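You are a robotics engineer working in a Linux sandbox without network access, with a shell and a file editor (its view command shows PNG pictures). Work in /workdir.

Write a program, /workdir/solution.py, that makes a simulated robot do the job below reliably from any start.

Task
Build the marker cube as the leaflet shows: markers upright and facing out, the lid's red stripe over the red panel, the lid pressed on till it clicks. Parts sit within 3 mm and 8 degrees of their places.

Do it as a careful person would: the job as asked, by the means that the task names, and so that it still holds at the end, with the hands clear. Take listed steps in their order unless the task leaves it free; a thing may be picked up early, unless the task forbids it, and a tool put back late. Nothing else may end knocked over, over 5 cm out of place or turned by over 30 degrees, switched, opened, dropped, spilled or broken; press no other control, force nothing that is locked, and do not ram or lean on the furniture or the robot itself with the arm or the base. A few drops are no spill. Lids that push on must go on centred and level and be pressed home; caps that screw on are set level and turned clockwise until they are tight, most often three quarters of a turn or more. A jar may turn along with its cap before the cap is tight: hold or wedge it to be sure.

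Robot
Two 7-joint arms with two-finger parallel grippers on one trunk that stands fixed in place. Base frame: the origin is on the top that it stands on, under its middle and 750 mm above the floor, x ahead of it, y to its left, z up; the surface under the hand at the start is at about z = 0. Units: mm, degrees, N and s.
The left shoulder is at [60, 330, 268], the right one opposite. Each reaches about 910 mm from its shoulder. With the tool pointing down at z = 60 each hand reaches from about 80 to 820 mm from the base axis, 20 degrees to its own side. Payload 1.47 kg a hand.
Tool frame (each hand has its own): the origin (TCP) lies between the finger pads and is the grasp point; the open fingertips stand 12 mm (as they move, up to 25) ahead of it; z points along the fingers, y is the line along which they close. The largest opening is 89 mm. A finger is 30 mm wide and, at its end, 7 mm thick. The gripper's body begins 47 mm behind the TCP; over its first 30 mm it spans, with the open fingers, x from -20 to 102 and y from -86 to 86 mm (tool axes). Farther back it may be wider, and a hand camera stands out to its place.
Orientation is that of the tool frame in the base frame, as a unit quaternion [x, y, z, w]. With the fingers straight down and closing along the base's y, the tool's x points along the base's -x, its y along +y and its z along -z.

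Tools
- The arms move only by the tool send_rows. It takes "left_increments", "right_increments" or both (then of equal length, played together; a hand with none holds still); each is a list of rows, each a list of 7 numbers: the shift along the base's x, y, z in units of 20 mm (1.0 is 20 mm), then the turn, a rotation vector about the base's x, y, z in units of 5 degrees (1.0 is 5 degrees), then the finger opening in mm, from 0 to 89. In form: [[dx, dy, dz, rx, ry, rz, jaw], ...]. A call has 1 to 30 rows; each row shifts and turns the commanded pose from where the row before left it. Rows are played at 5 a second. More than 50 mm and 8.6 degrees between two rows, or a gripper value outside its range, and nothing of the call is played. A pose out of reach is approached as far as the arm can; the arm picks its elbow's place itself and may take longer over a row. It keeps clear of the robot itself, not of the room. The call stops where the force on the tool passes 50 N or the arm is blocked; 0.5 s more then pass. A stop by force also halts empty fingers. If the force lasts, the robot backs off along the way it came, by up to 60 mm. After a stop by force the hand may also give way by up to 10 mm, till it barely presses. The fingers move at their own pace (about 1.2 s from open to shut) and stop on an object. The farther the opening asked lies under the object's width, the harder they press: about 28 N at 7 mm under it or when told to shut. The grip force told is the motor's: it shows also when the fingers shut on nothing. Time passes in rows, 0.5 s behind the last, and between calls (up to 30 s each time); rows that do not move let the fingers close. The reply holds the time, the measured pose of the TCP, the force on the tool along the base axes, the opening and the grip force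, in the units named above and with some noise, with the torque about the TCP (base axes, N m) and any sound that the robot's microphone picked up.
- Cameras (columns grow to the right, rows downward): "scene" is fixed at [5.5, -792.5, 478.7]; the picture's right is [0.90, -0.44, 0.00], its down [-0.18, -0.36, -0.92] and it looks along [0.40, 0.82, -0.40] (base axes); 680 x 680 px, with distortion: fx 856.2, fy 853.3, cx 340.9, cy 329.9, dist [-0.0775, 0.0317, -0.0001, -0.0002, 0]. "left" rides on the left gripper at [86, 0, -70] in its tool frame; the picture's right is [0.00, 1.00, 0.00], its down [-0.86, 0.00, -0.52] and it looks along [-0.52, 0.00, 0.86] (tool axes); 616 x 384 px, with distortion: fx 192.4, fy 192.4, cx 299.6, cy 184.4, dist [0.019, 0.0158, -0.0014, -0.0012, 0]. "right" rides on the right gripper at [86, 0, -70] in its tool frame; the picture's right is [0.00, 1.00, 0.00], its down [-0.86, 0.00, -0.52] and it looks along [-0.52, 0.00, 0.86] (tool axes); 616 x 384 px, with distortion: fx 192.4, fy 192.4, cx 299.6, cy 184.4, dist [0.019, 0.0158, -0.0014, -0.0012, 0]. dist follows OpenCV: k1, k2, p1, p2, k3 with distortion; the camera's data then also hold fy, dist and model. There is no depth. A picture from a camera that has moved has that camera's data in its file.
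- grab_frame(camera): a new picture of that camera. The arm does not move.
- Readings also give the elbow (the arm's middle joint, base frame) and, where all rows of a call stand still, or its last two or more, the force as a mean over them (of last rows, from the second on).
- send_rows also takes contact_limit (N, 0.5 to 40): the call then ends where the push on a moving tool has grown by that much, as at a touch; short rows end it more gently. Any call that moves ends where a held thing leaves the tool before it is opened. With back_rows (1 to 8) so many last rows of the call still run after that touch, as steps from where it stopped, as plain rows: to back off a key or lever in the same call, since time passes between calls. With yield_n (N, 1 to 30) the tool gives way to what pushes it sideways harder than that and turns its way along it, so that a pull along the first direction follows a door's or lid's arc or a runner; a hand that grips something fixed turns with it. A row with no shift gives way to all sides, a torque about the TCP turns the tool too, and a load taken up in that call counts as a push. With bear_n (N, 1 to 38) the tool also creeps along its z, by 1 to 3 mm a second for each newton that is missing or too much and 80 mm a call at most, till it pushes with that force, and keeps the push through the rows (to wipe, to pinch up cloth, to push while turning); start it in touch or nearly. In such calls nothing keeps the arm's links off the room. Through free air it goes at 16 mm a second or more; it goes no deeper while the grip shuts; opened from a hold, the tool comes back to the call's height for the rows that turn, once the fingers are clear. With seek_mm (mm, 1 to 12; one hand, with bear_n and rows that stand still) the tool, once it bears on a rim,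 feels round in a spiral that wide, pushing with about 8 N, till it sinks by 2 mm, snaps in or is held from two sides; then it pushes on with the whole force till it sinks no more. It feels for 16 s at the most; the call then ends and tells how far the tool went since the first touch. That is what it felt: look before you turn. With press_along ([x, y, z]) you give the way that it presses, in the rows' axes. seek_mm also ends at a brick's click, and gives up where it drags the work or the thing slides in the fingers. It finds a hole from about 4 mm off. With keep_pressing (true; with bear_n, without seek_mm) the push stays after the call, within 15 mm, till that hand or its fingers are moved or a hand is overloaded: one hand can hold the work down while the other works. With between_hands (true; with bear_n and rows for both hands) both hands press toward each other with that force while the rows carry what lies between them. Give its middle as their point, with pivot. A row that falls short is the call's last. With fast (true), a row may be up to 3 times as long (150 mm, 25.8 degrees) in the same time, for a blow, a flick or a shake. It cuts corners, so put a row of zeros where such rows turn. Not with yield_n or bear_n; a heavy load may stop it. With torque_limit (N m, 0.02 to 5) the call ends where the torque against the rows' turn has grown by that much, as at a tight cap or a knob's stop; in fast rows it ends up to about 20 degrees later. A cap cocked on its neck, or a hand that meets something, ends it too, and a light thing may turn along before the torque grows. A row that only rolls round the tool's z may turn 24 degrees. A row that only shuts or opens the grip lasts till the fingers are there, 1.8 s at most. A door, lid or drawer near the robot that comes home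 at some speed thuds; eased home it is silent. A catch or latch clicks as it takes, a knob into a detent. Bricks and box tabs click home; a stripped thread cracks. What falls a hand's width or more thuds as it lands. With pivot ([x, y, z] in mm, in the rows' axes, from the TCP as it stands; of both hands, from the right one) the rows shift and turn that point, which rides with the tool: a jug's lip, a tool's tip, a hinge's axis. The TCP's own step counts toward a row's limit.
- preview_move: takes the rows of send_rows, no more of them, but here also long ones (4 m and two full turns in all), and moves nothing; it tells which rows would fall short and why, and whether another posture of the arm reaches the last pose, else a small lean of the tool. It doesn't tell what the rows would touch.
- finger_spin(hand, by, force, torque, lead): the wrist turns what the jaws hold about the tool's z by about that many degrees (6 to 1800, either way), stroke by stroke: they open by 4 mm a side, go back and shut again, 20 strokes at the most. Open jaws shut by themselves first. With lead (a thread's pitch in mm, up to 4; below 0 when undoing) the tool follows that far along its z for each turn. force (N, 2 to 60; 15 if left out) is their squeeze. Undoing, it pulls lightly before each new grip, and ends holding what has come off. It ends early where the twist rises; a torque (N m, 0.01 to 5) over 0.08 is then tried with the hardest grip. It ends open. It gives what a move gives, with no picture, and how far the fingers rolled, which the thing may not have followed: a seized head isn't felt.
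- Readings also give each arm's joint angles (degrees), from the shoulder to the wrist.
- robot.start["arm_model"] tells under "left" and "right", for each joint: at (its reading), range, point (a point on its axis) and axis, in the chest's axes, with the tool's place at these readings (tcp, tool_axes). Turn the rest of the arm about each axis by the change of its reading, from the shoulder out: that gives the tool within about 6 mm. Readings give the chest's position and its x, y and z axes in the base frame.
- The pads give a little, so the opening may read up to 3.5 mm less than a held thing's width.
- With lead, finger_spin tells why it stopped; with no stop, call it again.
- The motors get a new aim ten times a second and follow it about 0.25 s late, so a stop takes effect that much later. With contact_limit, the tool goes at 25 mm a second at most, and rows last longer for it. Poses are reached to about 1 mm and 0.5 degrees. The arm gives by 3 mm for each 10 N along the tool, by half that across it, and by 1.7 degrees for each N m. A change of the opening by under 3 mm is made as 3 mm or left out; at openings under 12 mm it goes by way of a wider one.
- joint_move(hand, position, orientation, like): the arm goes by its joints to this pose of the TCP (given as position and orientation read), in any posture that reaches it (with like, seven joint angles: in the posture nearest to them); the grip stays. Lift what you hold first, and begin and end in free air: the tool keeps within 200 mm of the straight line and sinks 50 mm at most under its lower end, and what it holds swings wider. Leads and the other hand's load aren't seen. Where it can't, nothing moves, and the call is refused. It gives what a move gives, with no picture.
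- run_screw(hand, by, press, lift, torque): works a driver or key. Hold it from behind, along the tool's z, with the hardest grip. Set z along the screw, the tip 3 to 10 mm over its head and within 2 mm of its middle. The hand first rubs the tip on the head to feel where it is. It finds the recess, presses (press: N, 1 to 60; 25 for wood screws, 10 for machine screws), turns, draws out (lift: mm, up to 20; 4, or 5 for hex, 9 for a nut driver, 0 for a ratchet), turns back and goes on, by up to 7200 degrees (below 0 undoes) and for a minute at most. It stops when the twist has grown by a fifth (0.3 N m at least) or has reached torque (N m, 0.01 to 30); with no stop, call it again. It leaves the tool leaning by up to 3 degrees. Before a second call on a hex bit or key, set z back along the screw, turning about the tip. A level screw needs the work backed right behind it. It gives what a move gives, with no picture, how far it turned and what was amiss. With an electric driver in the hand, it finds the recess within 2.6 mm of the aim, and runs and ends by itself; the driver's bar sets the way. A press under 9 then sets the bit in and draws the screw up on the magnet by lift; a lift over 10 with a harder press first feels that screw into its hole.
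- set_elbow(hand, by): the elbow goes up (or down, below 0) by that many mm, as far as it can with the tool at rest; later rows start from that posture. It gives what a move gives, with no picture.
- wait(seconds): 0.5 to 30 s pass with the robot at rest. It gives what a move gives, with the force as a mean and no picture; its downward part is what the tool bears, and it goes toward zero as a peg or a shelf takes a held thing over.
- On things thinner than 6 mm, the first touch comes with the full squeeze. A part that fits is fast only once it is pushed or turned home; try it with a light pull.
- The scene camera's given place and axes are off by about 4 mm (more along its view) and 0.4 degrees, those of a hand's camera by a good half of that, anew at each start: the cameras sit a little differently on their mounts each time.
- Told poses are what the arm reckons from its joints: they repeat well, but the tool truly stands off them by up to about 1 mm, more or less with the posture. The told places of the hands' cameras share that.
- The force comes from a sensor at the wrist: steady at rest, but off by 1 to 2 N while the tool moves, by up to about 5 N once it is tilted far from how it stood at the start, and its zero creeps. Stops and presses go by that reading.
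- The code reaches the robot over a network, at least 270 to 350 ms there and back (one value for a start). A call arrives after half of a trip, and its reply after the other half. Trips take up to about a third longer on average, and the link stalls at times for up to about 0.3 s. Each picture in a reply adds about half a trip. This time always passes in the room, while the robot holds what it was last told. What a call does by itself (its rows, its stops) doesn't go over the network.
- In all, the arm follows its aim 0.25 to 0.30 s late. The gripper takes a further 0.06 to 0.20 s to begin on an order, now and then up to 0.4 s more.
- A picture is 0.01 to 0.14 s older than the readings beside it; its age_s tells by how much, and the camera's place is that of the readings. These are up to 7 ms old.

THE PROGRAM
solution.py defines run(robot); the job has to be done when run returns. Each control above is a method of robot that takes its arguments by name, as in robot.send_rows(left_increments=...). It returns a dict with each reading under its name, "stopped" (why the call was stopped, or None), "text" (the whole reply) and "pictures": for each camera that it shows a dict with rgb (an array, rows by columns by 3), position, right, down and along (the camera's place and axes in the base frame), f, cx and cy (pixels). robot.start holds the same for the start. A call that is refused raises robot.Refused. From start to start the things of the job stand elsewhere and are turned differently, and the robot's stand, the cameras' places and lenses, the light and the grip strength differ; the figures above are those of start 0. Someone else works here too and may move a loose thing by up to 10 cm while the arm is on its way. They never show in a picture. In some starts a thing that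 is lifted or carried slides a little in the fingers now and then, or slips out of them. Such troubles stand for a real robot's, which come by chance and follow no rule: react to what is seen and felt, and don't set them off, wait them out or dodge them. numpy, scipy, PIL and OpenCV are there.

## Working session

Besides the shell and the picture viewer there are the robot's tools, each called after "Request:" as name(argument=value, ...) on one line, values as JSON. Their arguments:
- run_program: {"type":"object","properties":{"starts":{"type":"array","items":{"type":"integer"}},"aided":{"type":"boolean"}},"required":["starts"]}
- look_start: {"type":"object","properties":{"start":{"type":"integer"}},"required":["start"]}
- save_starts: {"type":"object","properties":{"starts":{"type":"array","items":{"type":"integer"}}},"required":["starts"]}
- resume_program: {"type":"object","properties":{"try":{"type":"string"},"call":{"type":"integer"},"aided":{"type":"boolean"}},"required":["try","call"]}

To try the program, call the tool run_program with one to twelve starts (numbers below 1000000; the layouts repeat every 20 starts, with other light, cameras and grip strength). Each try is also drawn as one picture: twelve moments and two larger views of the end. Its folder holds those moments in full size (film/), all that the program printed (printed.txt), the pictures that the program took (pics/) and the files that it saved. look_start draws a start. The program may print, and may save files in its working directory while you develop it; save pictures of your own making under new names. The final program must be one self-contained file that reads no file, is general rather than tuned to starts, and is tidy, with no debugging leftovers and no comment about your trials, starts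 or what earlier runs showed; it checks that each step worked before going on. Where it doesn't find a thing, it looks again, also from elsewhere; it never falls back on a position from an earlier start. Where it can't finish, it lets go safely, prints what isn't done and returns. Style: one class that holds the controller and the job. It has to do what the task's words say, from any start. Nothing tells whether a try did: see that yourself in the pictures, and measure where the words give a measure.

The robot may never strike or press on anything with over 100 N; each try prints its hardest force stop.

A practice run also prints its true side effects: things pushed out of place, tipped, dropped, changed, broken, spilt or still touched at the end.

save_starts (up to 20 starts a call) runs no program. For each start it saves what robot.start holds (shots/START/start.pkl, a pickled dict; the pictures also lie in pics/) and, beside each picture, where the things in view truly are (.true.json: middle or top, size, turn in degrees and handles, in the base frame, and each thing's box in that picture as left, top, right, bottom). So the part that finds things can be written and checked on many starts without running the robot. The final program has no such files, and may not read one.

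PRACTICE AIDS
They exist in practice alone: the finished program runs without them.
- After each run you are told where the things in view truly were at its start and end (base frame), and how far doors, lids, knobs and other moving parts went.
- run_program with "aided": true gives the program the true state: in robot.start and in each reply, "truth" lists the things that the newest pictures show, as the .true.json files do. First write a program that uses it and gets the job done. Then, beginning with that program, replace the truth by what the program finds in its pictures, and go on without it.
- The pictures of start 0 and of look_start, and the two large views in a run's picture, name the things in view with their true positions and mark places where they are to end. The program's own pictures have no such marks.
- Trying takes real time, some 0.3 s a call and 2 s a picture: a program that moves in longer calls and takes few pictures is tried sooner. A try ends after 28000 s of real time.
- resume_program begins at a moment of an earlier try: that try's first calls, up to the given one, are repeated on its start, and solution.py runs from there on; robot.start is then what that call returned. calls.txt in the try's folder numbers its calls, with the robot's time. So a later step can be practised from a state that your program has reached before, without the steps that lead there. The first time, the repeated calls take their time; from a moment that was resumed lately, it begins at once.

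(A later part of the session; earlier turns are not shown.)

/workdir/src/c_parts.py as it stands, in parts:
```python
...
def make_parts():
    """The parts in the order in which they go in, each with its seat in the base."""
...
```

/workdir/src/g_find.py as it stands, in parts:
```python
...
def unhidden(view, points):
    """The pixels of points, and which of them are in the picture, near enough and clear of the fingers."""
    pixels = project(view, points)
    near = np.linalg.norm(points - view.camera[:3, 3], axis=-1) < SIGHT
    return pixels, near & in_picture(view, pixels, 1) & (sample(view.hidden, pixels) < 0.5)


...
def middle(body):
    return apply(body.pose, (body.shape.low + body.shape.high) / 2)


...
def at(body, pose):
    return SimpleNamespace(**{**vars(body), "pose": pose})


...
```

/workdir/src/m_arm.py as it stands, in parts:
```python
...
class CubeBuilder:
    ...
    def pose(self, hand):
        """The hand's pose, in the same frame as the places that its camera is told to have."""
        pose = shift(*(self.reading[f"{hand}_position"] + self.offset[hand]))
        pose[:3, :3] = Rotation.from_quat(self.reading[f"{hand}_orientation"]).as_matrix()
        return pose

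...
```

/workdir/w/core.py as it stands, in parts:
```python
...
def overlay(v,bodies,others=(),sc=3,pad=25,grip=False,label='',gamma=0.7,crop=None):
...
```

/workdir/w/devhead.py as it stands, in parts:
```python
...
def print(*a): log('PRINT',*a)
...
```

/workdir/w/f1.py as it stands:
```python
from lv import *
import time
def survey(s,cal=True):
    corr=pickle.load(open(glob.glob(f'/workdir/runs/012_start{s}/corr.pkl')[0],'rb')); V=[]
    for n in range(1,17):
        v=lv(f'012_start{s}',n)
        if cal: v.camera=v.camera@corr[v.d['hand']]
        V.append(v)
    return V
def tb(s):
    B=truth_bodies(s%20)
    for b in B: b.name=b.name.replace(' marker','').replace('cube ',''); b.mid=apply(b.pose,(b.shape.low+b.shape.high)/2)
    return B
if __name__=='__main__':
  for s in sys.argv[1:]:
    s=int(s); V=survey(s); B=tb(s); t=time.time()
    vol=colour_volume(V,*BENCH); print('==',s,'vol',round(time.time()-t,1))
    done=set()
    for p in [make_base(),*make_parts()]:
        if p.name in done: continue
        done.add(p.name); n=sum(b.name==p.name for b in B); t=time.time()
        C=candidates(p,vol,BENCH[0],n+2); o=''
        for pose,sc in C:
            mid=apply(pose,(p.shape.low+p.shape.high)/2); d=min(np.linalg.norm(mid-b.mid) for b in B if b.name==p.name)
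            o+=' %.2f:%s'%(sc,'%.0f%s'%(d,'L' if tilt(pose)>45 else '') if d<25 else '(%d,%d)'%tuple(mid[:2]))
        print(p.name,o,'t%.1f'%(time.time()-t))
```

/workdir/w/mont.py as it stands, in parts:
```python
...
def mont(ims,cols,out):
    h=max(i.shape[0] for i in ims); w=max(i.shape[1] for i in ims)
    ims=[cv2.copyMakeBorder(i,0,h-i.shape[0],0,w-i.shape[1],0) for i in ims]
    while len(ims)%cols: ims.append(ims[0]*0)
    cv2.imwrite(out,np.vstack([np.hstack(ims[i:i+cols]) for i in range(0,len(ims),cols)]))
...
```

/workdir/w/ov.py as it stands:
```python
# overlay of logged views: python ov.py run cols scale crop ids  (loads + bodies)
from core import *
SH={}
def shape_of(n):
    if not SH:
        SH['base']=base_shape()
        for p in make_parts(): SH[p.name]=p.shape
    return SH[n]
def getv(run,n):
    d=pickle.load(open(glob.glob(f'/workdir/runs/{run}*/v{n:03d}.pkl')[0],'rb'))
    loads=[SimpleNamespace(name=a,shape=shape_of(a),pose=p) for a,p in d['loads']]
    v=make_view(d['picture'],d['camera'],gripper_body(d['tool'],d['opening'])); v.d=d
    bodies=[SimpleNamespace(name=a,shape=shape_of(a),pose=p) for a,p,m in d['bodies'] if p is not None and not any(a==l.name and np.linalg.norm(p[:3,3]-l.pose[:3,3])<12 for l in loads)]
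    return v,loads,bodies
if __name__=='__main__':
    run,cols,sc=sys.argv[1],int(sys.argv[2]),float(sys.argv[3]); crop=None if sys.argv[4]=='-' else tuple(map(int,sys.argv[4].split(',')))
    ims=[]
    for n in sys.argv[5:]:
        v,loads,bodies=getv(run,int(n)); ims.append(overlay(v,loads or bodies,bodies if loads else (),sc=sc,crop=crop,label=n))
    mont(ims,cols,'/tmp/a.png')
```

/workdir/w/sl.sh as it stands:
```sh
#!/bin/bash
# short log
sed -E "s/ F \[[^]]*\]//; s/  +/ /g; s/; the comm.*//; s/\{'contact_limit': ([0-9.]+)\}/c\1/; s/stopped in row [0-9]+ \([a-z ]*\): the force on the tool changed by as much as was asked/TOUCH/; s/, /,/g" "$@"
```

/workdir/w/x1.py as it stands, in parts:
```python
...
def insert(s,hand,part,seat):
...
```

Request:
run_program(starts=[260,263,264,268,269,272,273,274,278,267], aided=true)

```text
start 260: the program ran to its end; ended at 851 s after 452 calls; force stops 0; side effects: none; picture: runs/020_start260/film.png
truly, at the start (base frame, mm): cube base middle [295.0, 31.0, 51.0], turned 144.0 degrees; brass weight middle [371.0, 292.0, 28.0], turned -125.0 degrees; brass weight middle [340.0, 448.0, 11.0], turned 172.0 degrees; steel weight middle [157.0, 207.0, 28.0], turned -179.0 degrees; corner post middle [329.0, 386.0, 48.0], turned -98.0 degrees; corner post middle [321.0, 330.0, 48.0], turned -98.0 degrees; corner post middle [313.0, 275.0, 48.0], turned -98.0 degrees; corner post middle [305.0, 220.0, 48.0], turned -98.0 degrees; red marker panel middle [320.0, -308.0, 45.0], turned -90.0 degrees; blue marker panel middle [210.0, -308.0, 45.0], turned -90.0 degrees; green marker panel middle [375.0, -308.0, 45.0], turned -90.0 degrees; yellow marker panel middle [265.0, -308.0, 45.0], turned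 -90.0 degrees; cube lid middle [258.0, -161.0, 19.0], turned -1.0 degrees; leaflet middle [525.0, 50.0, 133.0], turned -90.0 degrees; kitting board middle [290.0, -240.0, 11.0], turned -90.0 degrees; small white box middle [481.0, 451.0, 34.0], turned -90.0 degrees
truly, at the end (base frame, mm): cube base middle [291.0, 37.0, 51.0], turned 142.0 degrees; brass weight middle [295.0, 12.0, 34.0], turned 133.0 degrees; brass weight middle [317.0, 40.0, 34.0], turned 86.0 degrees; steel weight middle [265.0, 34.0, 34.0], turned -134.0 degrees; corner post middle [226.0, 28.0, 54.0], turned 142.0 degrees; corner post middle [356.0, 45.0, 54.0], turned -127.0 degrees; corner post middle [299.0, -27.0, 54.0], turned -129.0 degrees; corner post middle [283.0, 102.0, 54.0], turned -128.0 degrees; red marker panel middle [320.0, 73.0, 56.0], turned 142.0 degrees; blue marker panel middle [255.0, 65.0, 56.0], turned -128.0 degrees; green marker panel middle [262.0, 1.0, 56.0], turned -37.0 degrees; yellow marker panel middle [328.0, 9.0, 56.0], turned 52.0 degrees; cube lid middle [291.0, 37.0, 105.0], turned 142.0 degrees; test lamp switch middle [417.0, -511.0, 30.0], turned to 7.0 degrees (shut -7.0, open 7.0); tracker power switch middle [445.0, -650.0, 51.0], turned to -7.0 degrees (shut -7.0, open 7.0); violet test lamp middle [436.0, -486.0, 42.0], turned 142.0 degrees
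truly, parts that move: test lamp switch turns from -7 (shut) to 7 (open) degrees: 7 at the start, 7 to 7 on the way, 7 at the end; tracker power switch turns from -7 (shut) to 7 (open) degrees: -7 at the start, -7 to -7 on the way, -7 at the end; table scale tare button slides from 0 (shut) to 2 (open) mm: -0 at the start, -0 to -0 on the way, -0 at the end

start 263: the program ran to its end; ended at 772 s after 404 calls; force stops 0; side effects: none; picture: runs/020_start263/film.png
truly, at the start (base frame, mm): cube base middle [320.0, 174.0, 51.0], turned -82.0 degrees; brass weight middle [373.0, 306.0, 20.0], turned -104.0 degrees; brass weight middle [324.0, 586.0, 11.0], turned -176.0 degrees; steel weight middle [214.0, 394.0, 28.0], turned 132.0 degrees; corner post middle [350.0, 524.0, 48.0], turned -90.0 degrees; corner post middle [350.0, 468.0, 48.0], turned -90.0 degrees; corner post middle [350.0, 412.0, 48.0], turned -90.0 degrees; corner post middle [350.0, 356.0, 48.0], turned -90.0 degrees; red marker panel middle [320.0, -208.0, 45.0], turned -90.0 degrees; blue marker panel middle [210.0, -208.0, 45.0], turned -90.0 degrees; green marker panel middle [375.0, -208.0, 45.0], turned -90.0 degrees; yellow marker panel middle [265.0, -208.0, 45.0], turned -90.0 degrees; cube lid middle [301.0, -5.0, 17.0], turned -117.0 degrees; leaflet middle [525.0, 150.0, 133.0], turned -90.0 degrees; mailer box lid middle [740.0, 53.0, 75.0], turned to -0.0 degrees (shut 0.0, open 125.0); small white box middle [481.0, 551.0, 34.0], turned -90.0 degrees
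truly, at the end (base frame, mm): cube base middle [320.0, 174.0, 51.0], turned -82.0 degrees; corner post middle [372.0, 135.0, 54.0], turned -172.0 degrees; corner post middle [280.0, 122.0, 54.0], turned -81.0 degrees; corner post middle [267.0, 213.0, 54.0], turned -81.0 degrees; corner post middle [358.0, 227.0, 54.0], turned -172.0 degrees; red marker panel middle [273.0, 167.0, 56.0], turned -82.0 degrees; blue marker panel middle [325.0, 128.0, 56.0], turned 9.0 degrees; yellow marker panel middle [313.0, 220.0, 56.0], turned -171.0 degrees; cube lid middle [320.0, 174.0, 105.0], turned -82.0 degrees; kitting board middle [290.0, 440.0, 10.0], turned -90.0 degrees; tracker power switch middle [445.0, -550.0, 51.0], turned to -7.0 degrees (shut -7.0, open 7.0); log key middle [445.0, -600.0, 48.0], slid to -0.0 (shut 0.0, open 5.0); calibration key middle [445.0, -650.0, 48.0], slid to -0.0 (shut 0.0, open 5.0); test lamp switch middle [417.0, -411.0, 30.0], turned to 7.0 degrees (shut -7.0, open 7.0); grey lead middle [76.0, -494.0, 11.0]; yellow lead middle [75.0, -588.0, 11.0]
truly, parts that move: mailer box lid turns from 0 (shut) to 125 (open) degrees: -0 at the start, -0 to -0 on the way, -0 at the end; tracker power switch turns from -7 (shut) to 7 (open) degrees: -7 at the start, -7 to -7 on the way, -7 at the end; log key slides from 0 (shut) to 5 (open) mm: -0 at the start, -0 to -0 on the way, -0 at the end; test lamp switch turns from -7 (shut) to 7 (open) degrees: 7 at the start, 7 to 7 on the way, 7 at the end; table scale tare button slides from 0 (shut) to 2 (open) mm: -0 at the start, -0 to -0 on the way, -0 at the end; calibration key slides from 0 (shut) to 5 (open) mm: -0 at the start, -0 to -0 on the way, -0 at the end

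start 264: the program ran to its end; ended at 755 s after 407 calls; force stops 0; side effects: none; picture: runs/020_start264/film.png
truly, at the start (base frame, mm): cube base middle [375.0, 35.0, 51.0], turned 14.0 degrees; brass weight middle [363.0, 352.0, 28.0], turned -11.0 degrees; brass weight middle [464.0, 473.0, 20.0], turned 40.0 degrees; steel weight middle [198.0, 227.0, 11.0], turned -92.0 degrees; corner post middle [400.0, 424.0, 48.0], turned -90.0 degrees; corner post middle [400.0, 368.0, 48.0], turned -90.0 degrees; corner post middle [400.0, 312.0, 48.0], turned -90.0 degrees; corner post middle [400.0, 256.0, 48.0], turned -90.0 degrees; red marker panel middle [370.0, -308.0, 45.0], turned -90.0 degrees; blue marker panel middle [260.0, -308.0, 45.0], turned -90.0 degrees; green marker panel middle [425.0, -308.0, 45.0], turned -90.0 degrees; yellow marker panel middle [315.0, -308.0, 45.0], turned -90.0 degrees; cube lid middle [363.0, -138.0, 19.0], turned 40.0 degrees; leaflet middle [575.0, 50.0, 133.0], turned -90.0 degrees; kitting board middle [340.0, -240.0, 11.0], turned -90.0 degrees; kitting board middle [340.0, 340.0, 10.0], turned -90.0 degrees
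truly, at the end (base frame, mm): cube base middle [375.0, 35.0, 51.0], turned 14.0 degrees; brass weight middle [354.0, 47.0, 34.0], turned -94.0 degrees; brass weight middle [363.0, 13.0, 34.0], turned -60.0 degrees; steel weight middle [389.0, 57.0, 34.0], turned 2.0 degrees; corner post middle [409.0, 91.0, 54.0], turned -165.0 degrees; corner post middle [342.0, -21.0, 54.0], turned -75.0 degrees; corner post middle [319.0, 69.0, 54.0], turned -76.0 degrees; corner post middle [431.0, 2.0, 54.0], turned -77.0 degrees; green marker panel middle [365.0, 80.0, 56.0], turned -166.0 degrees; yellow marker panel middle [330.0, 25.0, 56.0], turned -76.0 degrees; cube lid middle [375.0, 35.0, 105.0], turned 14.0 degrees; grey lead middle [126.0, -594.0, 11.0]; test lamp switch middle [467.0, -511.0, 30.0], turned to 7.0 degrees (shut -7.0, open 7.0); yellow lead middle [125.0, -688.0, 11.0]; kitting board middle [340.0, 341.0, 10.0], turned -90.0 degrees; grey plug middle [28.0, -570.0, 15.0], turned -90.0 degrees
truly, parts that move: table scale tare button slides from 0 (shut) to 2 (open) mm: -0 at the start, -0 to -0 on the way, -0 at the end; test lamp switch turns from -7 (shut) to 7 (open) degrees: 7 at the start, 7 to 7 on the way, 7 at the end; tracker power switch turns from -7 (shut) to 7 (open) degrees: -7 at the start, -7 to -7 on the way, -7 at the end; mailer box lid turns from 0 (shut) to 125 (open) degrees: -0 at the start, -0 to -0 on the way, -0 at the end

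start 268: the program ran to its end; ended at 756 s after 409 calls; force stops 0; side effects: none; picture: runs/020_start268/film.png
truly, at the start (base frame, mm): cube base middle [331.0, 71.0, 51.0], turned -25.0 degrees; brass weight middle [363.0, 312.0, 28.0], turned -3.0 degrees; brass weight middle [297.0, 483.0, 11.0], turned 179.0 degrees; steel weight middle [268.0, 330.0, 28.0], turned -56.0 degrees; corner post middle [400.0, 424.0, 48.0], turned -90.0 degrees; corner post middle [400.0, 368.0, 48.0], turned -90.0 degrees; corner post middle [400.0, 312.0, 48.0], turned -90.0 degrees; corner post middle [400.0, 256.0, 48.0], turned -90.0 degrees; red marker panel middle [370.0, -308.0, 45.0], turned -90.0 degrees; blue marker panel middle [260.0, -308.0, 45.0], turned -90.0 degrees; green marker panel middle [425.0, -308.0, 45.0], turned -90.0 degrees; yellow marker panel middle [315.0, -308.0, 45.0], turned -90.0 degrees; cube lid middle [316.0, -175.0, 19.0], turned 104.0 degrees; table scale tare button middle [244.0, 720.0, 19.0], slid to -0.0 (shut 0.0, open 2.0); table scale middle [330.0, 775.0, 9.0], turned -90.0 degrees; leaflet middle [575.0, 50.0, 133.0], turned -90.0 degrees
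truly, at the end (base frame, mm): cube base middle [331.0, 71.0, 51.0], turned -25.0 degrees; brass weight middle [322.0, 95.0, 34.0], turned -118.0 degrees; brass weight middle [306.0, 62.0, 34.0], turned 98.0 degrees; steel weight middle [354.0, 80.0, 34.0], turned -32.0 degrees; corner post middle [392.0, 94.0, 54.0], turned 155.0 degrees; corner post middle [309.0, 133.0, 54.0], turned -115.0 degrees; corner post middle [270.0, 49.0, 54.0], turned -113.0 degrees; corner post middle [352.0, 10.0, 54.0], turned -115.0 degrees; red marker panel middle [312.0, 30.0, 56.0], turned -26.0 degrees; yellow marker panel middle [289.0, 91.0, 56.0], turned -116.0 degrees; cube lid middle [331.0, 71.0, 105.0], turned -25.0 degrees; grey lead middle [126.0, -594.0, 11.0]; table scale tare button middle [244.0, 720.0, 19.0], slid to -0.0 (shut 0.0, open 2.0); test lamp switch middle [467.0, -511.0, 30.0], turned to 7.0 degrees (shut -7.0, open 7.0); yellow lead middle [125.0, -688.0, 11.0]; kitting board middle [340.0, 340.0, 10.0], turned -90.0 degrees
truly, parts that move: table scale tare button slides from 0 (shut) to 2 (open) mm: -0 at the start, -0 to -0 on the way, -0 at the end; test lamp switch turns from -7 (shut) to 7 (open) degrees: 7 at the start, 7 to 7 on the way, 7 at the end

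start 269: the program ran to its end; ended at 833 s after 435 calls; force stops 0; side effects: none; picture: runs/020_start269/film.png
truly, at the start (base frame, mm): cube base middle [313.0, -95.0, 51.0], turned 179.0 degrees; brass weight middle [438.0, 266.0, 28.0], turned -48.0 degrees; brass weight middle [377.0, 393.0, 11.0], turned -2.0 degrees; steel weight middle [181.0, 137.0, 11.0], turned -90.0 degrees; corner post middle [400.0, 324.0, 48.0], turned -90.0 degrees; corner post middle [400.0, 268.0, 48.0], turned -90.0 degrees; corner post middle [400.0, 212.0, 48.0], turned -90.0 degrees; corner post middle [400.0, 156.0, 48.0], turned -90.0 degrees; red marker panel middle [370.0, -408.0, 45.0], turned -90.0 degrees; blue marker panel middle [260.0, -408.0, 45.0], turned -90.0 degrees; green marker panel middle [425.0, -408.0, 45.0], turned -90.0 degrees; yellow marker panel middle [315.0, -408.0, 45.0], turned -90.0 degrees; cube lid middle [298.0, -277.0, 19.0], turned 41.0 degrees; leaflet middle [575.0, -50.0, 133.0], turned -90.0 degrees; kitting board middle [340.0, -340.0, 11.0], turned -90.0 degrees; kitting board middle [340.0, 240.0, 10.0], turned -90.0 degrees
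truly, at the end (base frame, mm): cube base middle [313.0, -95.0, 51.0], turned 179.0 degrees; brass weight middle [332.0, -77.0, 34.0], turned -139.0 degrees; brass weight middle [331.0, -114.0, 34.0], turned -36.0 degrees; steel weight middle [294.0, -113.0, 34.0], turned -16.0 degrees; corner post middle [267.0, -141.0, 54.0], turned -91.0 degrees; corner post middle [268.0, -48.0, 54.0], turned -91.0 degrees; corner post middle [359.0, -142.0, 54.0], turned -91.0 degrees; corner post middle [360.0, -50.0, 54.0], turned -90.0 degrees; red marker panel middle [314.0, -49.0, 56.0], turned 179.0 degrees; blue marker panel middle [267.0, -94.0, 56.0], turned -91.0 degrees; cube lid middle [313.0, -95.0, 105.0], turned 179.0 degrees; test lamp switch middle [467.0, -611.0, 30.0], turned to 7.0 degrees (shut -7.0, open 7.0); grey lead middle [126.0, -694.0, 11.0]; kitting board middle [340.0, -340.0, 11.0], turned -90.0 degrees; violet test lamp middle [486.0, -586.0, 42.0], turned 142.0 degrees; grey plug middle [28.0, -670.0, 15.0], turned -90.0 degrees
truly, parts that move: test lamp switch turns from -7 (shut) to 7 (open) degrees: 7 at the start, 7 to 7 on the way, 7 at the end; table scale tare button slides from 0 (shut) to 2 (open) mm: -0 at the start, -0 to -0 on the way, -0 at the end; mailer box lid turns from 0 (shut) to 125 (open) degrees: -0 at the start, -0 to -0 on the way, -0 at the end; tracker power switch turns from -7 (shut) to 7 (open) degrees: -7 at the start, -7 to -7 on the way, -7 at the end

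start 272: the program ran to its end; ended at 786 s after 411 calls; force stops 0; side effects: none; picture: runs/020_start272/film.png
truly, at the start (base frame, mm): cube base middle [392.0, 97.0, 51.0], turned -112.0 degrees; brass weight middle [440.0, 223.0, 28.0], turned 129.0 degrees; brass weight middle [322.0, 419.0, 28.0], turned -40.0 degrees; steel weight middle [184.0, 221.0, 11.0], turned 89.0 degrees; corner post middle [402.0, 404.0, 48.0], turned -92.0 degrees; corner post middle [401.0, 348.0, 48.0], turned -92.0 degrees; corner post middle [399.0, 292.0, 48.0], turned -92.0 degrees; corner post middle [397.0, 236.0, 48.0], turned -92.0 degrees; red marker panel middle [370.0, -308.0, 45.0], turned -90.0 degrees; blue marker panel middle [260.0, -308.0, 45.0], turned -90.0 degrees; green marker panel middle [425.0, -308.0, 45.0], turned -90.0 degrees; yellow marker panel middle [315.0, -308.0, 45.0], turned -90.0 degrees; cube lid middle [391.0, -175.0, 19.0], turned -175.0 degrees; kitting board middle [340.0, 322.0, 10.0], turned -92.0 degrees; leaflet middle [575.0, 50.0, 133.0], turned -90.0 degrees; kitting board middle [340.0, -240.0, 11.0], turned -90.0 degrees
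truly, at the end (base frame, mm): cube base middle [388.0, 97.0, 51.0], turned -112.0 degrees; brass weight middle [411.0, 107.0, 34.0], turned 145.0 degrees; brass weight middle [378.0, 120.0, 34.0], turned -101.0 degrees; steel weight middle [398.0, 73.0, 34.0], turned 170.0 degrees; corner post middle [414.0, 37.0, 54.0], turned 157.0 degrees; corner post middle [363.0, 157.0, 54.0], turned -112.0 degrees; corner post middle [448.0, 123.0, 54.0], turned -113.0 degrees; corner post middle [329.0, 71.0, 54.0], turned -111.0 degrees; red marker panel middle [346.0, 115.0, 56.0], turned -112.0 degrees; yellow marker panel middle [405.0, 140.0, 56.0], turned 158.0 degrees; cube lid middle [388.0, 97.0, 105.0], turned -112.0 degrees; grey lead middle [126.0, -594.0, 11.0]; test lamp switch middle [467.0, -511.0, 30.0], turned to 7.0 degrees (shut -7.0, open 7.0); yellow lead middle [125.0, -688.0, 11.0]; grey plug middle [28.0, -570.0, 15.0], turned -90.0 degrees; tracker power switch middle [495.0, -650.0, 51.0], turned to -7.0 degrees (shut -7.0, open 7.0)
truly, parts that move: test lamp switch turns from -7 (shut) to 7 (open) degrees: 7 at the start, 7 to 7 on the way, 7 at the end; tracker power switch turns from -7 (shut) to 7 (open) degrees: -7 at the start, -7 to -7 on the way, -7 at the end; table scale tare button slides from 0 (shut) to 2 (open) mm: -0 at the start, -0 to -0 on the way, -0 at the end; mailer box lid turns from 0 (shut) to 125 (open) degrees: -0 at the start, -0 to -0 on the way, -0 at the end

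start 273: the program ran to its end; ended at 746 s after 411 calls; force stops 0; side effects: none; picture: runs/020_start273/film.png
truly, at the start (base frame, mm): cube base middle [392.0, 80.0, 51.0], turned 13.0 degrees; brass weight middle [441.0, 369.0, 28.0], turned 152.0 degrees; brass weight middle [292.0, 226.0, 28.0], turned -150.0 degrees; steel weight middle [223.0, 180.0, 11.0], turned 2.0 degrees; corner post middle [400.0, 424.0, 48.0], turned -90.0 degrees; corner post middle [400.0, 368.0, 48.0], turned -90.0 degrees; corner post middle [400.0, 312.0, 48.0], turned -90.0 degrees; corner post middle [400.0, 256.0, 48.0], turned -90.0 degrees; red marker panel middle [370.0, -308.0, 45.0], turned -90.0 degrees; blue marker panel middle [260.0, -308.0, 45.0], turned -90.0 degrees; green marker panel middle [425.0, -308.0, 45.0], turned -90.0 degrees; yellow marker panel middle [315.0, -308.0, 45.0], turned -90.0 degrees; cube lid middle [306.0, -151.0, 19.0], turned 86.0 degrees; kitting board middle [340.0, -240.0, 11.0], turned -90.0 degrees; leaflet middle [575.0, 50.0, 133.0], turned -90.0 degrees; kitting board middle [340.0, 340.0, 10.0], turned -90.0 degrees
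truly, at the end (base frame, mm): cube base middle [392.0, 80.0, 51.0], turned 13.0 degrees; brass weight middle [379.0, 59.0, 34.0], turned 67.0 degrees; brass weight middle [371.0, 94.0, 34.0], turned -152.0 degrees; steel weight middle [405.0, 102.0, 34.0], turned -133.0 degrees; corner post middle [426.0, 136.0, 54.0], turned -167.0 degrees; corner post middle [358.0, 25.0, 54.0], turned -75.0 degrees; corner post middle [337.0, 115.0, 54.0], turned -76.0 degrees; corner post middle [448.0, 46.0, 54.0], turned -82.0 degrees; red marker panel middle [402.0, 36.0, 56.0], turned 14.0 degrees; yellow marker panel middle [348.0, 70.0, 56.0], turned -77.0 degrees; cube lid middle [392.0, 80.0, 105.0], turned 13.0 degrees; grey lead middle [126.0, -594.0, 11.0]; test lamp switch middle [467.0, -511.0, 30.0], turned to 7.0 degrees (shut -7.0, open 7.0); yellow lead middle [125.0, -688.0, 11.0]; kitting board middle [340.0, 340.0, 10.0], turned -90.0 degrees; grey plug middle [28.0, -570.0, 15.0], turned -90.0 degrees
truly, parts that move: test lamp switch turns from -7 (shut) to 7 (open) degrees: 7 at the start, 7 to 7 on the way, 7 at the end; tracker power switch turns from -7 (shut) to 7 (open) degrees: -7 at the start, -7 to -7 on the way, -7 at the end; table scale tare button slides from 0 (shut) to 2 (open) mm: -0 at the start, -0 to -0 on the way, -0 at the end; mailer box lid turns from 0 (shut) to 125 (open) degrees: -0 at the start, -0 to -0 on the way, -0 at the end

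start 274: the program ran to its end; ended at 806 s after 433 calls; force stops 0; side effects: none; picture: runs/020_start274/film.png
truly, at the start (base frame, mm): cube base middle [311.0, -26.0, 51.0], turned 112.0 degrees; brass weight middle [345.0, 311.0, 28.0], turned -86.0 degrees; brass weight middle [444.0, 414.0, 28.0], turned 72.0 degrees; steel weight middle [178.0, 254.0, 11.0], turned -92.0 degrees; corner post middle [385.0, 423.0, 48.0], turned -88.0 degrees; corner post middle [386.0, 368.0, 48.0], turned -88.0 degrees; corner post middle [388.0, 312.0, 48.0], turned -88.0 degrees; corner post middle [390.0, 256.0, 48.0], turned -88.0 degrees; red marker panel middle [370.0, -308.0, 45.0], turned -90.0 degrees; blue marker panel middle [260.0, -308.0, 45.0], turned -90.0 degrees; green marker panel middle [425.0, -308.0, 45.0], turned -90.0 degrees; yellow marker panel middle [315.0, -308.0, 45.0], turned -90.0 degrees; cube lid middle [400.0, -174.0, 19.0], turned 3.0 degrees; leaflet middle [575.0, 50.0, 133.0], turned -90.0 degrees; kitting board middle [340.0, -240.0, 11.0], turned -90.0 degrees; kitting board middle [327.0, 338.0, 10.0], turned -88.0 degrees
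truly, at the end (base frame, mm): cube base middle [310.0, -20.0, 51.0], turned 110.0 degrees; brass weight middle [300.0, -43.0, 34.0], turned 110.0 degrees; brass weight middle [333.0, -31.0, 34.0], turned 17.0 degrees; steel weight middle [286.0, -10.0, 34.0], turned 32.0 degrees; corner post middle [251.0, 7.0, 54.0], turned -160.0 degrees; corner post middle [369.0, -48.0, 54.0], turned -74.0 degrees; corner post middle [283.0, -79.0, 54.0], turned -72.0 degrees; corner post middle [337.0, 39.0, 54.0], turned -67.0 degrees; blue marker panel middle [293.0, 23.0, 56.0], turned -160.0 degrees; green marker panel middle [267.0, -36.0, 56.0], turned -69.0 degrees; cube lid middle [310.0, -20.0, 105.0], turned 110.0 degrees; grey lead middle [126.0, -594.0, 11.0]; test lamp switch middle [467.0, -511.0, 30.0], turned to 7.0 degrees (shut -7.0, open 7.0); yellow lead middle [125.0, -688.0, 11.0]; kitting board middle [327.0, 338.0, 10.0], turned -88.0 degrees; grey plug middle [28.0, -570.0, 15.0], turned -90.0 degrees
truly, parts that move: test lamp switch turns from -7 (shut) to 7 (open) degrees: 7 at the start, 7 to 7 on the way, 7 at the end; tracker power switch turns from -7 (shut) to 7 (open) degrees: -7 at the start, -7 to -7 on the way, -7 at the end; table scale tare button slides from 0 (shut) to 2 (open) mm: -0 at the start, -0 to -0 on the way, -0 at the end

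start 278: the program ran to its end; ended at 733 s after 396 calls; force stops 0; side effects: none; picture: runs/020_start278/film.png
truly, at the start (base frame, mm): cube base middle [323.0, 55.0, 51.0], turned 22.0 degrees; brass weight middle [305.0, 223.0, 28.0], turned 119.0 degrees; brass weight middle [427.0, 186.0, 11.0], turned -2.0 degrees; steel weight middle [272.0, 323.0, 28.0], turned -14.0 degrees; corner post middle [400.0, 424.0, 48.0], turned -90.0 degrees; corner post middle [400.0, 368.0, 48.0], turned -90.0 degrees; corner post middle [400.0, 312.0, 48.0], turned -90.0 degrees; corner post middle [400.0, 256.0, 48.0], turned -90.0 degrees; red marker panel middle [370.0, -308.0, 45.0], turned -90.0 degrees; blue marker panel middle [260.0, -308.0, 45.0], turned -90.0 degrees; green marker panel middle [425.0, -308.0, 45.0], turned -90.0 degrees; yellow marker panel middle [315.0, -308.0, 45.0], turned -90.0 degrees; cube lid middle [385.0, -156.0, 19.0], turned 143.0 degrees; small white box middle [531.0, 451.0, 34.0], turned -90.0 degrees; kitting board middle [340.0, 340.0, 10.0], turned -90.0 degrees; leaflet middle [575.0, 50.0, 133.0], turned -90.0 degrees
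truly, at the end (base frame, mm): cube base middle [323.0, 55.0, 51.0], turned 22.0 degrees; brass weight middle [314.0, 31.0, 34.0], turned 136.0 degrees; brass weight middle [300.0, 64.0, 34.0], turned 35.0 degrees; steel weight middle [333.0, 78.0, 34.0], turned -115.0 degrees; corner post middle [349.0, 115.0, 54.0], turned -162.0 degrees; corner post middle [298.0, -6.0, 54.0], turned -68.0 degrees; corner post middle [263.0, 80.0, 54.0], turned -68.0 degrees; corner post middle [384.0, 30.0, 54.0], turned -69.0 degrees; red marker panel middle [341.0, 13.0, 56.0], turned 23.0 degrees; yellow marker panel middle [280.0, 37.0, 56.0], turned -68.0 degrees; cube lid middle [323.0, 55.0, 105.0], turned 22.0 degrees; grey lead middle [126.0, -594.0, 11.0]; table scale tare button middle [244.0, 720.0, 19.0], slid to -0.0 (shut 0.0, open 2.0); test lamp switch middle [467.0, -511.0, 30.0], turned to 7.0 degrees (shut -7.0, open 7.0); yellow lead middle [125.0, -688.0, 11.0]; grey plug middle [28.0, -570.0, 15.0], turned -90.0 degrees
truly, parts that move: test lamp switch turns from -7 (shut) to 7 (open) degrees: 7 at the start, 7 to 7 on the way, 7 at the end; table scale tare button slides from 0 (shut) to 2 (open) mm: -0 at the start, -0 to -0 on the way, -0 at the end; tracker power switch turns from -7 (shut) to 7 (open) degrees: -7 at the start, -7 to -7 on the way, -7 at the end

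start 267: the program ran to its end; ended at 714 s after 392 calls; force stops 0; side effects: none; picture: runs/020_start267/film.png
truly, at the start (base frame, mm): cube base middle [313.0, 78.0, 51.0], turned -20.0 degrees; brass weight middle [377.0, 296.0, 28.0], turned 15.0 degrees; brass weight middle [251.0, 252.0, 28.0], turned -12.0 degrees; steel weight middle [197.0, 239.0, 28.0], turned -151.0 degrees; corner post middle [349.0, 403.0, 48.0], turned -99.0 degrees; corner post middle [339.0, 348.0, 48.0], turned -99.0 degrees; corner post middle [330.0, 293.0, 48.0], turned -99.0 degrees; corner post middle [321.0, 237.0, 48.0], turned -99.0 degrees; red marker panel middle [320.0, -308.0, 45.0], turned -90.0 degrees; blue marker panel middle [210.0, -308.0, 45.0], turned -90.0 degrees; green marker panel middle [375.0, -308.0, 45.0], turned -90.0 degrees; yellow marker panel middle [265.0, -308.0, 45.0], turned -90.0 degrees; cube lid middle [295.0, -156.0, 19.0], turned -134.0 degrees; leaflet middle [525.0, 50.0, 133.0], turned -90.0 degrees; kitting board middle [290.0, -240.0, 11.0], turned -90.0 degrees; mailer box lid middle [740.0, -47.0, 75.0], turned to -0.0 degrees (shut 0.0, open 125.0)
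truly, at the end (base frame, mm): cube base middle [310.0, 82.0, 51.0], turned -19.0 degrees; brass weight middle [298.0, 105.0, 34.0], turned -65.0 degrees; brass weight middle [287.0, 70.0, 34.0], turned -55.0 degrees; steel weight middle [333.0, 93.0, 34.0], turned -139.0 degrees; corner post middle [252.0, 53.0, 54.0], turned -108.0 degrees; corner post middle [281.0, 140.0, 54.0], turned -108.0 degrees; corner post middle [339.0, 23.0, 54.0], turned -109.0 degrees; corner post middle [368.0, 111.0, 54.0], turned -109.0 degrees; red marker panel middle [320.0, -308.0, 45.0], turned -90.0 degrees; blue marker panel middle [210.0, -308.0, 45.0], turned -90.0 degrees; green marker panel middle [325.0, 125.0, 56.0], turned 161.0 degrees; yellow marker panel middle [267.0, 96.0, 56.0], turned -109.0 degrees; cube lid middle [295.0, -156.0, 19.0], turned -134.0 degrees; test lamp switch middle [417.0, -511.0, 30.0], turned to 7.0 degrees (shut -7.0, open 7.0); tracker power switch middle [445.0, -650.0, 51.0], turned to -7.0 degrees (shut -7.0, open 7.0); violet test lamp middle [436.0, -486.0, 42.0], turned 142.0 degrees
truly, parts that move: mailer box lid turns from 0 (shut) to 125 (open) degrees: -0 at the start, -0 to -0 on the way, -0 at the end; test lamp switch turns from -7 (shut) to 7 (open) degrees: 7 at the start, 7 to 7 on the way, 7 at the end; tracker power switch turns from -7 (shut) to 7 (open) degrees: -7 at the start, -7 to -7 on the way, -7 at the end; table scale tare button slides from 0 (shut) to 2 (open) mm: -0 at the start, -0 to -0 on the way, -0 at the end
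```

```bash
cd /workdir; python w/sum.py 020 | cut -c1-230; grep -h "PUSH\|SEEK" runs/020*/log.txt; grep -h "yield_n" runs/020*/log.txt | sed 's/ J \[[^]]*\]//' | cut -c1-150
```

```text
020_start260 c452 v95  br brs st co(q0.82/0.6/0.94/124) co co co ye gr
   c331 v69 blue panel it is not where it was [no blue] >(209 -308 7 y-90 t0), 0.72 bl re(q0.57/0.96/0.0/0) li#2p => The marker cube is built.
020_start263 c404 v83  br br st co co co co ye gr(q0.71/0.95/0.59/51) bl re li#2p => The marker cube is built.
020_start264 c407 v85  br br
   c135 v32 ASIDE steel weight s-20/90 st co co(q0.85/0.38/0.93/150) co co ye gr bl re li => The marker cube is built.
020_start267 c392 v65  br brs st co co#4(q0.85/0.51/0.95/136) co co ye gr
   c316 v65 blue panel the left arm fell short
   c319 v65 blue panel the left arm fell short
   c322 v65 blue panel the left arm fell short
   c327 v65 blue panel the left arm fell short
   c333 v65 blue panel the left arm fell short
   c337 v65 blue panel the left arm fell short
   c345 v65 blue panel the right arm fell short
   c354 v65 blue panel the left arm fell short
   c362 v65 blue panel the left arm fell short
   c370 v65 blue panel the right arm fell short
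   c379 v65 blue panel the left arm fell short
   c388 v65 blue panel the left arm fell short => Stopped: the blue panel could not be put in. Not in place: blue panel, red panel, lid
020_start268 c409 v83  br br st co co(q0.84/0.51/0.96/129) co co ye gr bl re li => The marker cube is built.
020_start269 c435 v86  br br st co(q0.87/0.64/0.95/124) co co#2 co ye gr#2 bl re li => The marker cube is built.
020_start272 c411 v85  brs brs
   c138 v32 ASIDE steel weight s-20/90 st co co co co ye#2 gr bl re li#2p => The marker cube is built.
020_start273 c411 v84  br br st co co(q0.84/0.51/0.93/142) co co ye gr bl re#4 li => The marker cube is built.
020_start274 c433 v85  br brs
   c147 v32 ASIDE steel weight s-20/0 st co co co co ye gr bl re li#2p => The marker cube is built.
020_start278 c396 v83  br br st co co(q0.86/0.49/0.94/143) co co ye gr bl re li => The marker cube is built.
SEEK brass weight height -1.2 [-5.   -4.49]
PUSH lid height -1.01 [ 0.46 -0.37]
PUSH lid height -0.36 [0.32 0.5 ]
SEEK brass weight height -1.18 [-5.03 -5.53]
SEEK brass weight height -1.04 [-2.7  -3.01]
SEEK brass weight height -0.11 [-5.14  3.07]
PUSH lid height 0.07 [ 0.46 -0.08]
SEEK brass weight height -0.77 [ 0.62 -7.28]
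PUSH lid height -0.38 [ 0.26 -0.05]
  mv112 r t207 [271.   82.3 198. ] y-180 e [-0.1  0.   0.   0.   0.   0. ] F [-0.5 -3.1 -2.4] o 14.1 24.9 {'yield_n': 3} 
  mv109 r t212 [270.9 -35.8 197.6] y-180 e [-0.1 -0.3 -0.3 -0.1  0.   0.5] F [ 0.3 -1.3  0.4] o 14.0 24.8 {'yield_n': 3} 
  mv174 l t320 [271.5 -81.3 199.3] y-180 e [ 0.   0.2 -0.2 -0.  -0.1  0. ] F [-0.3 -0.5 -0.1] o 13.6 24.5 {'yield_n': 3} 
  mv117 r t219 [269.9 -36.6 196.4] y-178 e [ 0.3 -0.7  0.4 -0.1  0.   0.5] F [-0.6 -2.1  2.2] o 14.1 21.5 {'yield_n': 3} 
  mv133 r t255 [269.8  81.2 197.1] y-178 e [-0.2  0.   0.1  0.  -0.1  0.1] F [-0.6  1.   0.4] o 13.9 25.9 {'yield_n': 3} 
  mv184 r t346 [271.1  82.  197. ] y-175 e [ 0.   0.   0.2  0.  -0.1 -0.1] F [-0.6  1.2  0.6] o 13.6 25.5 {'yield_n': 3} 
  mv178 l t346 [268.9 -83.1 196.3] y-180 e [ 0.3  0.3 -0.2 -0.1  0.5  0. ] F [ 0.8  0.4 -0.3] o 13.5 22.6 {'yield_n': 3} 
  mv167 l t293 [270.3 -80.6 198.5] y-180 e [ 0.   0.  -0.1  0.   0.   0. ] F [-0.1  0.3  0.3] o 14.0 25.7 {'yield_n': 3} 
  mv185 r t344 [270.9  83.9 195.9] y-180 e [ 0.  -0.1  0.2  0.  -0.1 -0. ] F [0.7 0.5 0.3] o 13.6 25.7 {'yield_n': 3} 
  mv129 r t235 [271.6  82.9 198.2] y-180 e [ 0.1 -0.1  0.  -0.4  0.1 -0.1] F [0.1 0.1 0.4] o 13.5 25.1 {'yield_n': 3} 
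```

```bash
cd /workdir; for s in 260 267 272 274; do grep -B7 -A3 "^SEEK" runs/020_start$s/log.txt | grep -v "view\|elbow" | grep "^load\|INSERT\|SEEK" | cut -c1-150; done; grep -A12 "==== blue" runs/020_start267/log.txt | bash w/sl.sh | grep -v "^room\|PRINT\|====" | head -42 | cut -c1-150
```

```text
load [-0.47  0.04 -0.09 -0.01 -0.26  0.  ] slide 0 0.77 0.77 0.93 14
INSERT brass weight [0 0] height 5.6 [0.54 0.14]
SEEK brass weight height -1.2 [-5.   -4.49]
load [ 0.21 -0.02 -0.84  0.01 -0.28 -0.  ] slide 0 0.91 0.91 0.95 22
INSERT brass weight [0 0] height 5.61 [-0.   -0.38]
SEEK brass weight height -1.18 [-5.03 -5.53]
load [ 0.75  0.29 -0.48 -0.05 -0.17  0.  ] slide -1 0.66 0.61 0.9 20
INSERT brass weight [0 0] height 5.95 [ 0.38 -0.06]
SEEK brass weight height -1.04 [-2.7  -3.01]
load [ 0.41 -0.01  0.47  0.01  0.32 -0.  ] slide 0 0.88 0.88 1.0 13
INSERT brass weight [0 0] height 5.09 [-0.08 -0.27]
SEEK brass weight height -0.11 [-5.14  3.07]
load [-0.28  0.09  0.51 -0.    0.22 -0.  ] slide 0 0.76 0.76 0.93 15
INSERT brass weight [0 0] height 5.33 [-0.12  0.13]
SEEK brass weight height -0.77 [ 0.62 -7.28]
plans [(133.5,'l',0,'s35/180'),(136.6,'l',-180,'s-35/0'),(138.3,'r',0,'s35/180'),(152.1,'r',-180,'s-35/0')]
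plans [(133.5,'l',0,'s35/180'),(136.6,'l',-180,'s-35/0'),(138.3,'r',0,'s35/180'),(152.1,'r',-180,'s-35/0')]
 mv307 r t557 [299. -94.2 217.3] y-152 e [-0.2 -0.6 -0.3 0.1 -0.6 0.5] o 22.0 0.1 J [24,-28,18,144,9,62,8] 
 mv308 r t559 [ 275. -311.8 278.9] y-131 e [ 0.6 -0.1 0. -0. 0.1 -0.3] o 22.0 0.0 J [19,-55,-9,150,-8,86,-35] 
 mv309 r t562 [ 249.9 -530.1 340.4] y-120 e [ 0.2 -0.3 0.2 0.1 -0.1 -0.3] o 22.0 0.0 J [16,-56,-36,130,-29,99,-70] 
 mv310 r t564 [ 250.1 -529.5 340.4] y-120 e [ 0.4 0.3 0.2 0.1 -0.1 -0.1] o 22.0 0.2 J [-30,-41,-11,132,-7,88,-98] elbow 
 mv311 l t566 [253.6 290.3 286.6] y61 e [ 0.1 -0.3 -0.6 -0.1 0.1 -0.2] o 88.8 0.0 J [17,-62,8,153,-8,87,-97] 
 mv312 l t570 [257.1 51.2 235.7] y18 e [ 0.7 0.4 1.1 0. -0. 0.1] o 88.8 0.1 J [28,-36,40,147,-10,58,-93] 
 mv313 l t571 [257.1 51.1 235.7] y18 e [ 0.7 0.3 1.1 0.1 -0.1 0.1] o 88.8 0.1 J [64,-27,9,146,-31,64,-76] elbow 
 mv314 l t573 [ 258.3 -139. 192.7] y6 e [-1. 50.1 10.7 -0.3 3.3 2.1] o 88.8 0.1 J [65,11,20,118,-54,65,-60] 
 mv315 l t575 [ 258.6 -140.1 192.3] y6 e [-0.7 49. 10.3 -0.3 3.2 2.1] o 88.8 0.0 J [65,11,20,118,-54,65,-60] 
--
plans [(135.0,'l',0,'s35/180'),(136.6,'l',-180,'s-35/0'),(138.3,'r',0,'s35/180'),(152.1,'r',-180,'s-35/0')]
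plans [(135.0,'l',0,'s35/180'),(136.6,'l',-180,'s-35/0'),(138.3,'r',0,'s35/180'),(152.1,'r',-180,'s-35/0')]
 mv317 l t580 [ 258.7 -137.7 193.3] y6 e [-0.8 51.1 10.8 -0.6 3.3 2.7] o 88.8 0.1 J [64,10,21,118,-54,66,-60] 
 mv318 l t581 [ 258.8 -137.2 193.5] y6 e [-0.7 51.6 11. -0.7 3.3 2.6] o 88.8 0.0 J [64,10,21,118,-54,65,-60] 
 mv319 l t583 [256.5 51.4 235.8] y18 e [-0.6 -0.3 -0.2 0.1 0. -0.1] o 88.8 0.1 J [62,-28,10,146,-30,64,-77] 
TROUBLE blue panel the left arm fell short
plans [(136.5,'l',0,'s35/180'),(136.6,'l',-180,'s-35/0'),(138.3,'r',0,'s35/180'),(152.1,'r',-180,'s-35/0')]
plans [(136.5,'l',0,'s35/180'),(136.6,'l',-180,'s-35/0'),(138.3,'r',0,'s35/180'),(152.1,'r',-180,'s-35/0')]
 mv320 l t585 [ 259.3 -138.6 193.6] y6 e [-0. 50.3 11.2 -0.1 3.5 2.6] o 88.8 0.1 J [63,11,22,118,-54,66,-60] 
 mv321 l t586 [ 259.2 -138.8 193.7] y6 e [-0.1 50.1 11.3 -0.2 3.5 2.5] o 88.8 0.1 J [63,11,22,118,-54,66,-60] 
 mv322 l t589 [256.6 51.6 235.3] y17 e [ 0.1 0.2 -0.5 -0.3 -0. -0.2] o 88.8 0.1 J [62,-28,11,146,-30,64,-77] 
TROUBLE blue panel the left arm fell short
plans [(136.6,'l',-180,'s-35/0'),(138.0,'l',0,'s35/180'),(138.3,'r',0,'s35/180'),(152.1,'r',-180,'s-35/0')]
plans [(136.6,'l',-180,'s-35/0'),(138.0,'l',0,'s35/180'),(138.3,'r',0,'s35/180'),(152.1,'r',-180,'s-35/0')]
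 mv323 l t591 [237.5 -68.5 209.9] y68 e [ 1.2 -0. 1.1 0.4 -0.2 0.1] o 88.8 0.0 J [57,-4,10,124,-2,62,-44] 
 mv324 l t594 [ 216.4 -188.4 181.4] y-237 e [ 0.4 0.2 -0.8 -0. -0. -0.1] o 88.8 0.0 J [60,4,14,130,-22,22,35] 
 mv325 l t595 [ 215.9 -188.4 181.5] y-238 e [ 20.2 120.2 25.8 14.5 26.1 -56. ] o 88.8 0.2 J [60,4,14,130,-22,22,35] 
 mv326 l t596 [ 215.9 -188.4 181.6] y-238 e [ 20.2 120.2 25.9 14.5 26.1 -56. ] o 88.8 0.0 J [60,4,14,130,-22,22,35] 
 mv327 l t597 [ 215.9 -188.4 181.6] y-238 e [-0.5 0. 0.2 -0.1 -0.1 -0.2] o 88.8 0.0 J [60,4,14,130,-22,22,35] 
TROUBLE blue panel the left arm fell short
plans [(138.0,'l',0,'s35/180'),(138.1,'l',-180,'s-35/0'),(138.3,'r',0,'s35/180'),(152.1,'r',-180,'s-35/0')]
plans [(138.0,'l',0,'s35/180'),(138.1,'l',-180,'s-35/0'),(138.3,'r',0,'s35/180'),(152.1,'r',-180,'s-35/0')]
 mv328 l t600 [ 238.8 -247.7 168.9] y61 e [ 0.5 1. 0.2 0.3 -0.3 0. ] o 88.8 0.0 J [66,40,17,70,-20,84,-34] 
 mv329 l t602 [ 246.5 -273.2 163.3] y37 e [-14.2 35.8 7.6 -8.5 23.3 36.1] o 88.8 0.1 J [62,57,45,54,-60,102,-46] 
 mv330 l t604 [ 246.5 -273.1 163.4] y36 e [-14.2 35.9 7.7 -8.6 23.4 36. ] o 88.8 0.1 J [62,57,45,54,-60,102,-46] elbow 
 mv331 l t605 [ 246.5 -273.1 163.4] y36 e [-14.2 35.9 7.7 -8.6 23.4 36. ] o 88.8 0.0 J [62,57,45,54,-60,102,-46] 
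 mv332 l t606 [ 246.5 -273.1 163.4] y36 e [-14.2 35.9 7.7 -8.6 23.4 36. ] o 88.8 0.0 J [62,57,45,54,-60,102,-46] elbow 
 mv333 l t608 [ 238.5 -247.8 169.1] y61 e [-0.3 -0.1 0.2 0.1 -0.1 0.3] o 88.8 0.1 J [47,50,52,67,-44,93,-23] 
TROUBLE blue panel the left arm fell short
plans [(138.1,'l',-180,'s-35/0'),(138.3,'r',0,'s35/180'),(139.5,'l',0,'s35/180'),(152.1,'r',-180,'s-35/0')]
```

```bash
cd /workdir; grep "^spot.*panel" runs/020*/log.txt | sed 's/.*start//; s/\/log.txt:spot//' | awk '{k=$1; a[k]=a[k]" |"$2" "$7" "$8" "$9} END{for(k in a) print k,a[k]}' | sed "s/)',//g; s/np.float64//g" | sort;  grep "^spot blue" runs/020_start26[07]/log.txt; grep -A14 "==== blue" runs/020_start260/log.txt | grep "sight\|view" | head; cat w/f2.py
```

```text
260  |red y-90.0 t0.0 0.68) |blue y177.3 t88.4 0.83) |green y-90.2 t0.0 0.74) |yellow y-90.3 t0.0 0.81) |blue    |blue y-90.9 t0.0 0.72)
263  |red y-89.1 t0.0 0.74) |blue y-90.3 t0.0 0.58) |green y-89.6 t0.0 0.65) |yellow y-89.7 t0.0 0.8)
264  |red y-89.4 t0.0 0.73) |blue y-90.1 t0.0 0.66) |green y-89.3 t0.0 0.69) |yellow y-89.5 t0.0 0.73)
267  |red y-89.3 t0.0 0.7) |blue y89.7 t180.0 0.73) |green y-89.7 t0.0 0.75) |yellow y-90.0 t0.0 0.84)
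268  |red y-90.1 t0.0 0.76) |blue y-90.1 t0.0 0.69) |green y-90.2 t0.0 0.7) |yellow y-90.0 t0.0 0.77)
269  |red y-89.7 t0.0 0.75) |blue y-90.8 t0.0 0.69) |green y-90.3 t6.1 0.71) |yellow y-89.9 t0.0 0.77)
272  |red y-89.6 t0.0 0.77) |blue y-90.4 t0.0 0.73) |green y-90.1 t0.0 0.66) |yellow y-89.7 t0.0 0.8)
273  |red y-89.9 t0.0 0.79) |blue y-90.2 t0.0 0.74) |green y-90.1 t0.0 0.69) |yellow y-89.9 t0.0 0.75)
274  |red y-90.0 t0.0 0.79) |blue y-90.1 t0.0 0.75) |green y-90.2 t0.0 0.69) |yellow y-89.8 t0.0 0.76)
278  |red y-89.3 t0.0 0.71) |blue y-90.2 t0.0 0.59) |green y-89.0 t0.0 0.64) |yellow y-89.3 t0.0 0.76)
runs/020_start260/log.txt:spot blue panel ('(167.03 104.67 6.36 y177.3 t88.4)', 0.83)
runs/020_start260/log.txt:spot blue panel None
runs/020_start260/log.txt:spot blue panel ('(209.18 -308.49 7.32 y-90.9 t0.0)', 0.72)
runs/020_start267/log.txt:spot blue panel ('(210.33 -308.96 82.26 y89.7 t180.0)', 0.73)
  view 69 left
sight blue panel (143.83 147.09 -22.88 y92.9 t35.0) moved [-23.2  42.4 -29.2  73.3   3.1 -48.8] q 0.01 0.05 102
  view 70 left
  view 71 left
  view 72 left
from f1 import *
for s in sys.argv[1:]:
    s=int(s); V=survey(s); B=tb(s); t=time.time()
    vol=colour_volume(V,*BENCH); o='== %d '%s
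    P=make_parts(); known=[]
    for p in [make_base(),*P[::-1]]:
        f=find(p,V,known,vol,BENCH[0])
        if f is None: o+=' | %s NONE'%p.name; continue
        b=min((b for b in B if b.name==p.name),key=lambda b:np.linalg.norm(middle(f)-b.mid)); d=np.linalg.norm(middle(f)-b.mid)
        yaw='' if p.kind=='weight' else 'y%.0f'%wrap(bearing(f.pose[:,0])-bearing(b.pose[:,0]),90 if p.kind=='post' else 360)
        o+=' |%s %.2f %s'%(p.name[:2],f.quality,'%.0f%s%s'%(d,'t%.0f'%tilt(f.pose) if tilt(f.pose)>.5 else '',yaw) if d<25 else 'FALSE(%d,%d)'%tuple(middle(f)[:2]))
        known.append(f)
        if p.kind=='panel': known.append(SimpleNamespace(shape=rails_shape(),pose=f.pose))
    print(o,'T%.0f'%(time.time()-t))
```

```bash
cd /workdir/w; cat > /tmp/t.py <<'E'
import sys; sys.path.insert(0,'/workdir/w')
from ov import *
v=getv('020_start260',30)[0]; pose=[p for n,p,m in v.d['bodies'] if n=='blue panel'][0]; print(pose.round(2))
b=at(make_parts()[9],pose); ims=[]
for n in range(1,9):
    v=getv('020_start260',n)[0]
    if unhidden(v,middle(b)[None])[1][0]: ims.append(overlay(v,[b],sc=3,pad=30,label=str(n)))
mont(ims,4,'/tmp/a.png')
E
python /tmp/t.py
```

```text
[[ -0.57  -0.82   0.01 167.03]
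 [  0.03  -0.01   1.   104.67]
 [ -0.82   0.57   0.03   6.36]
 [  0.     0.     0.     1.  ]]
```

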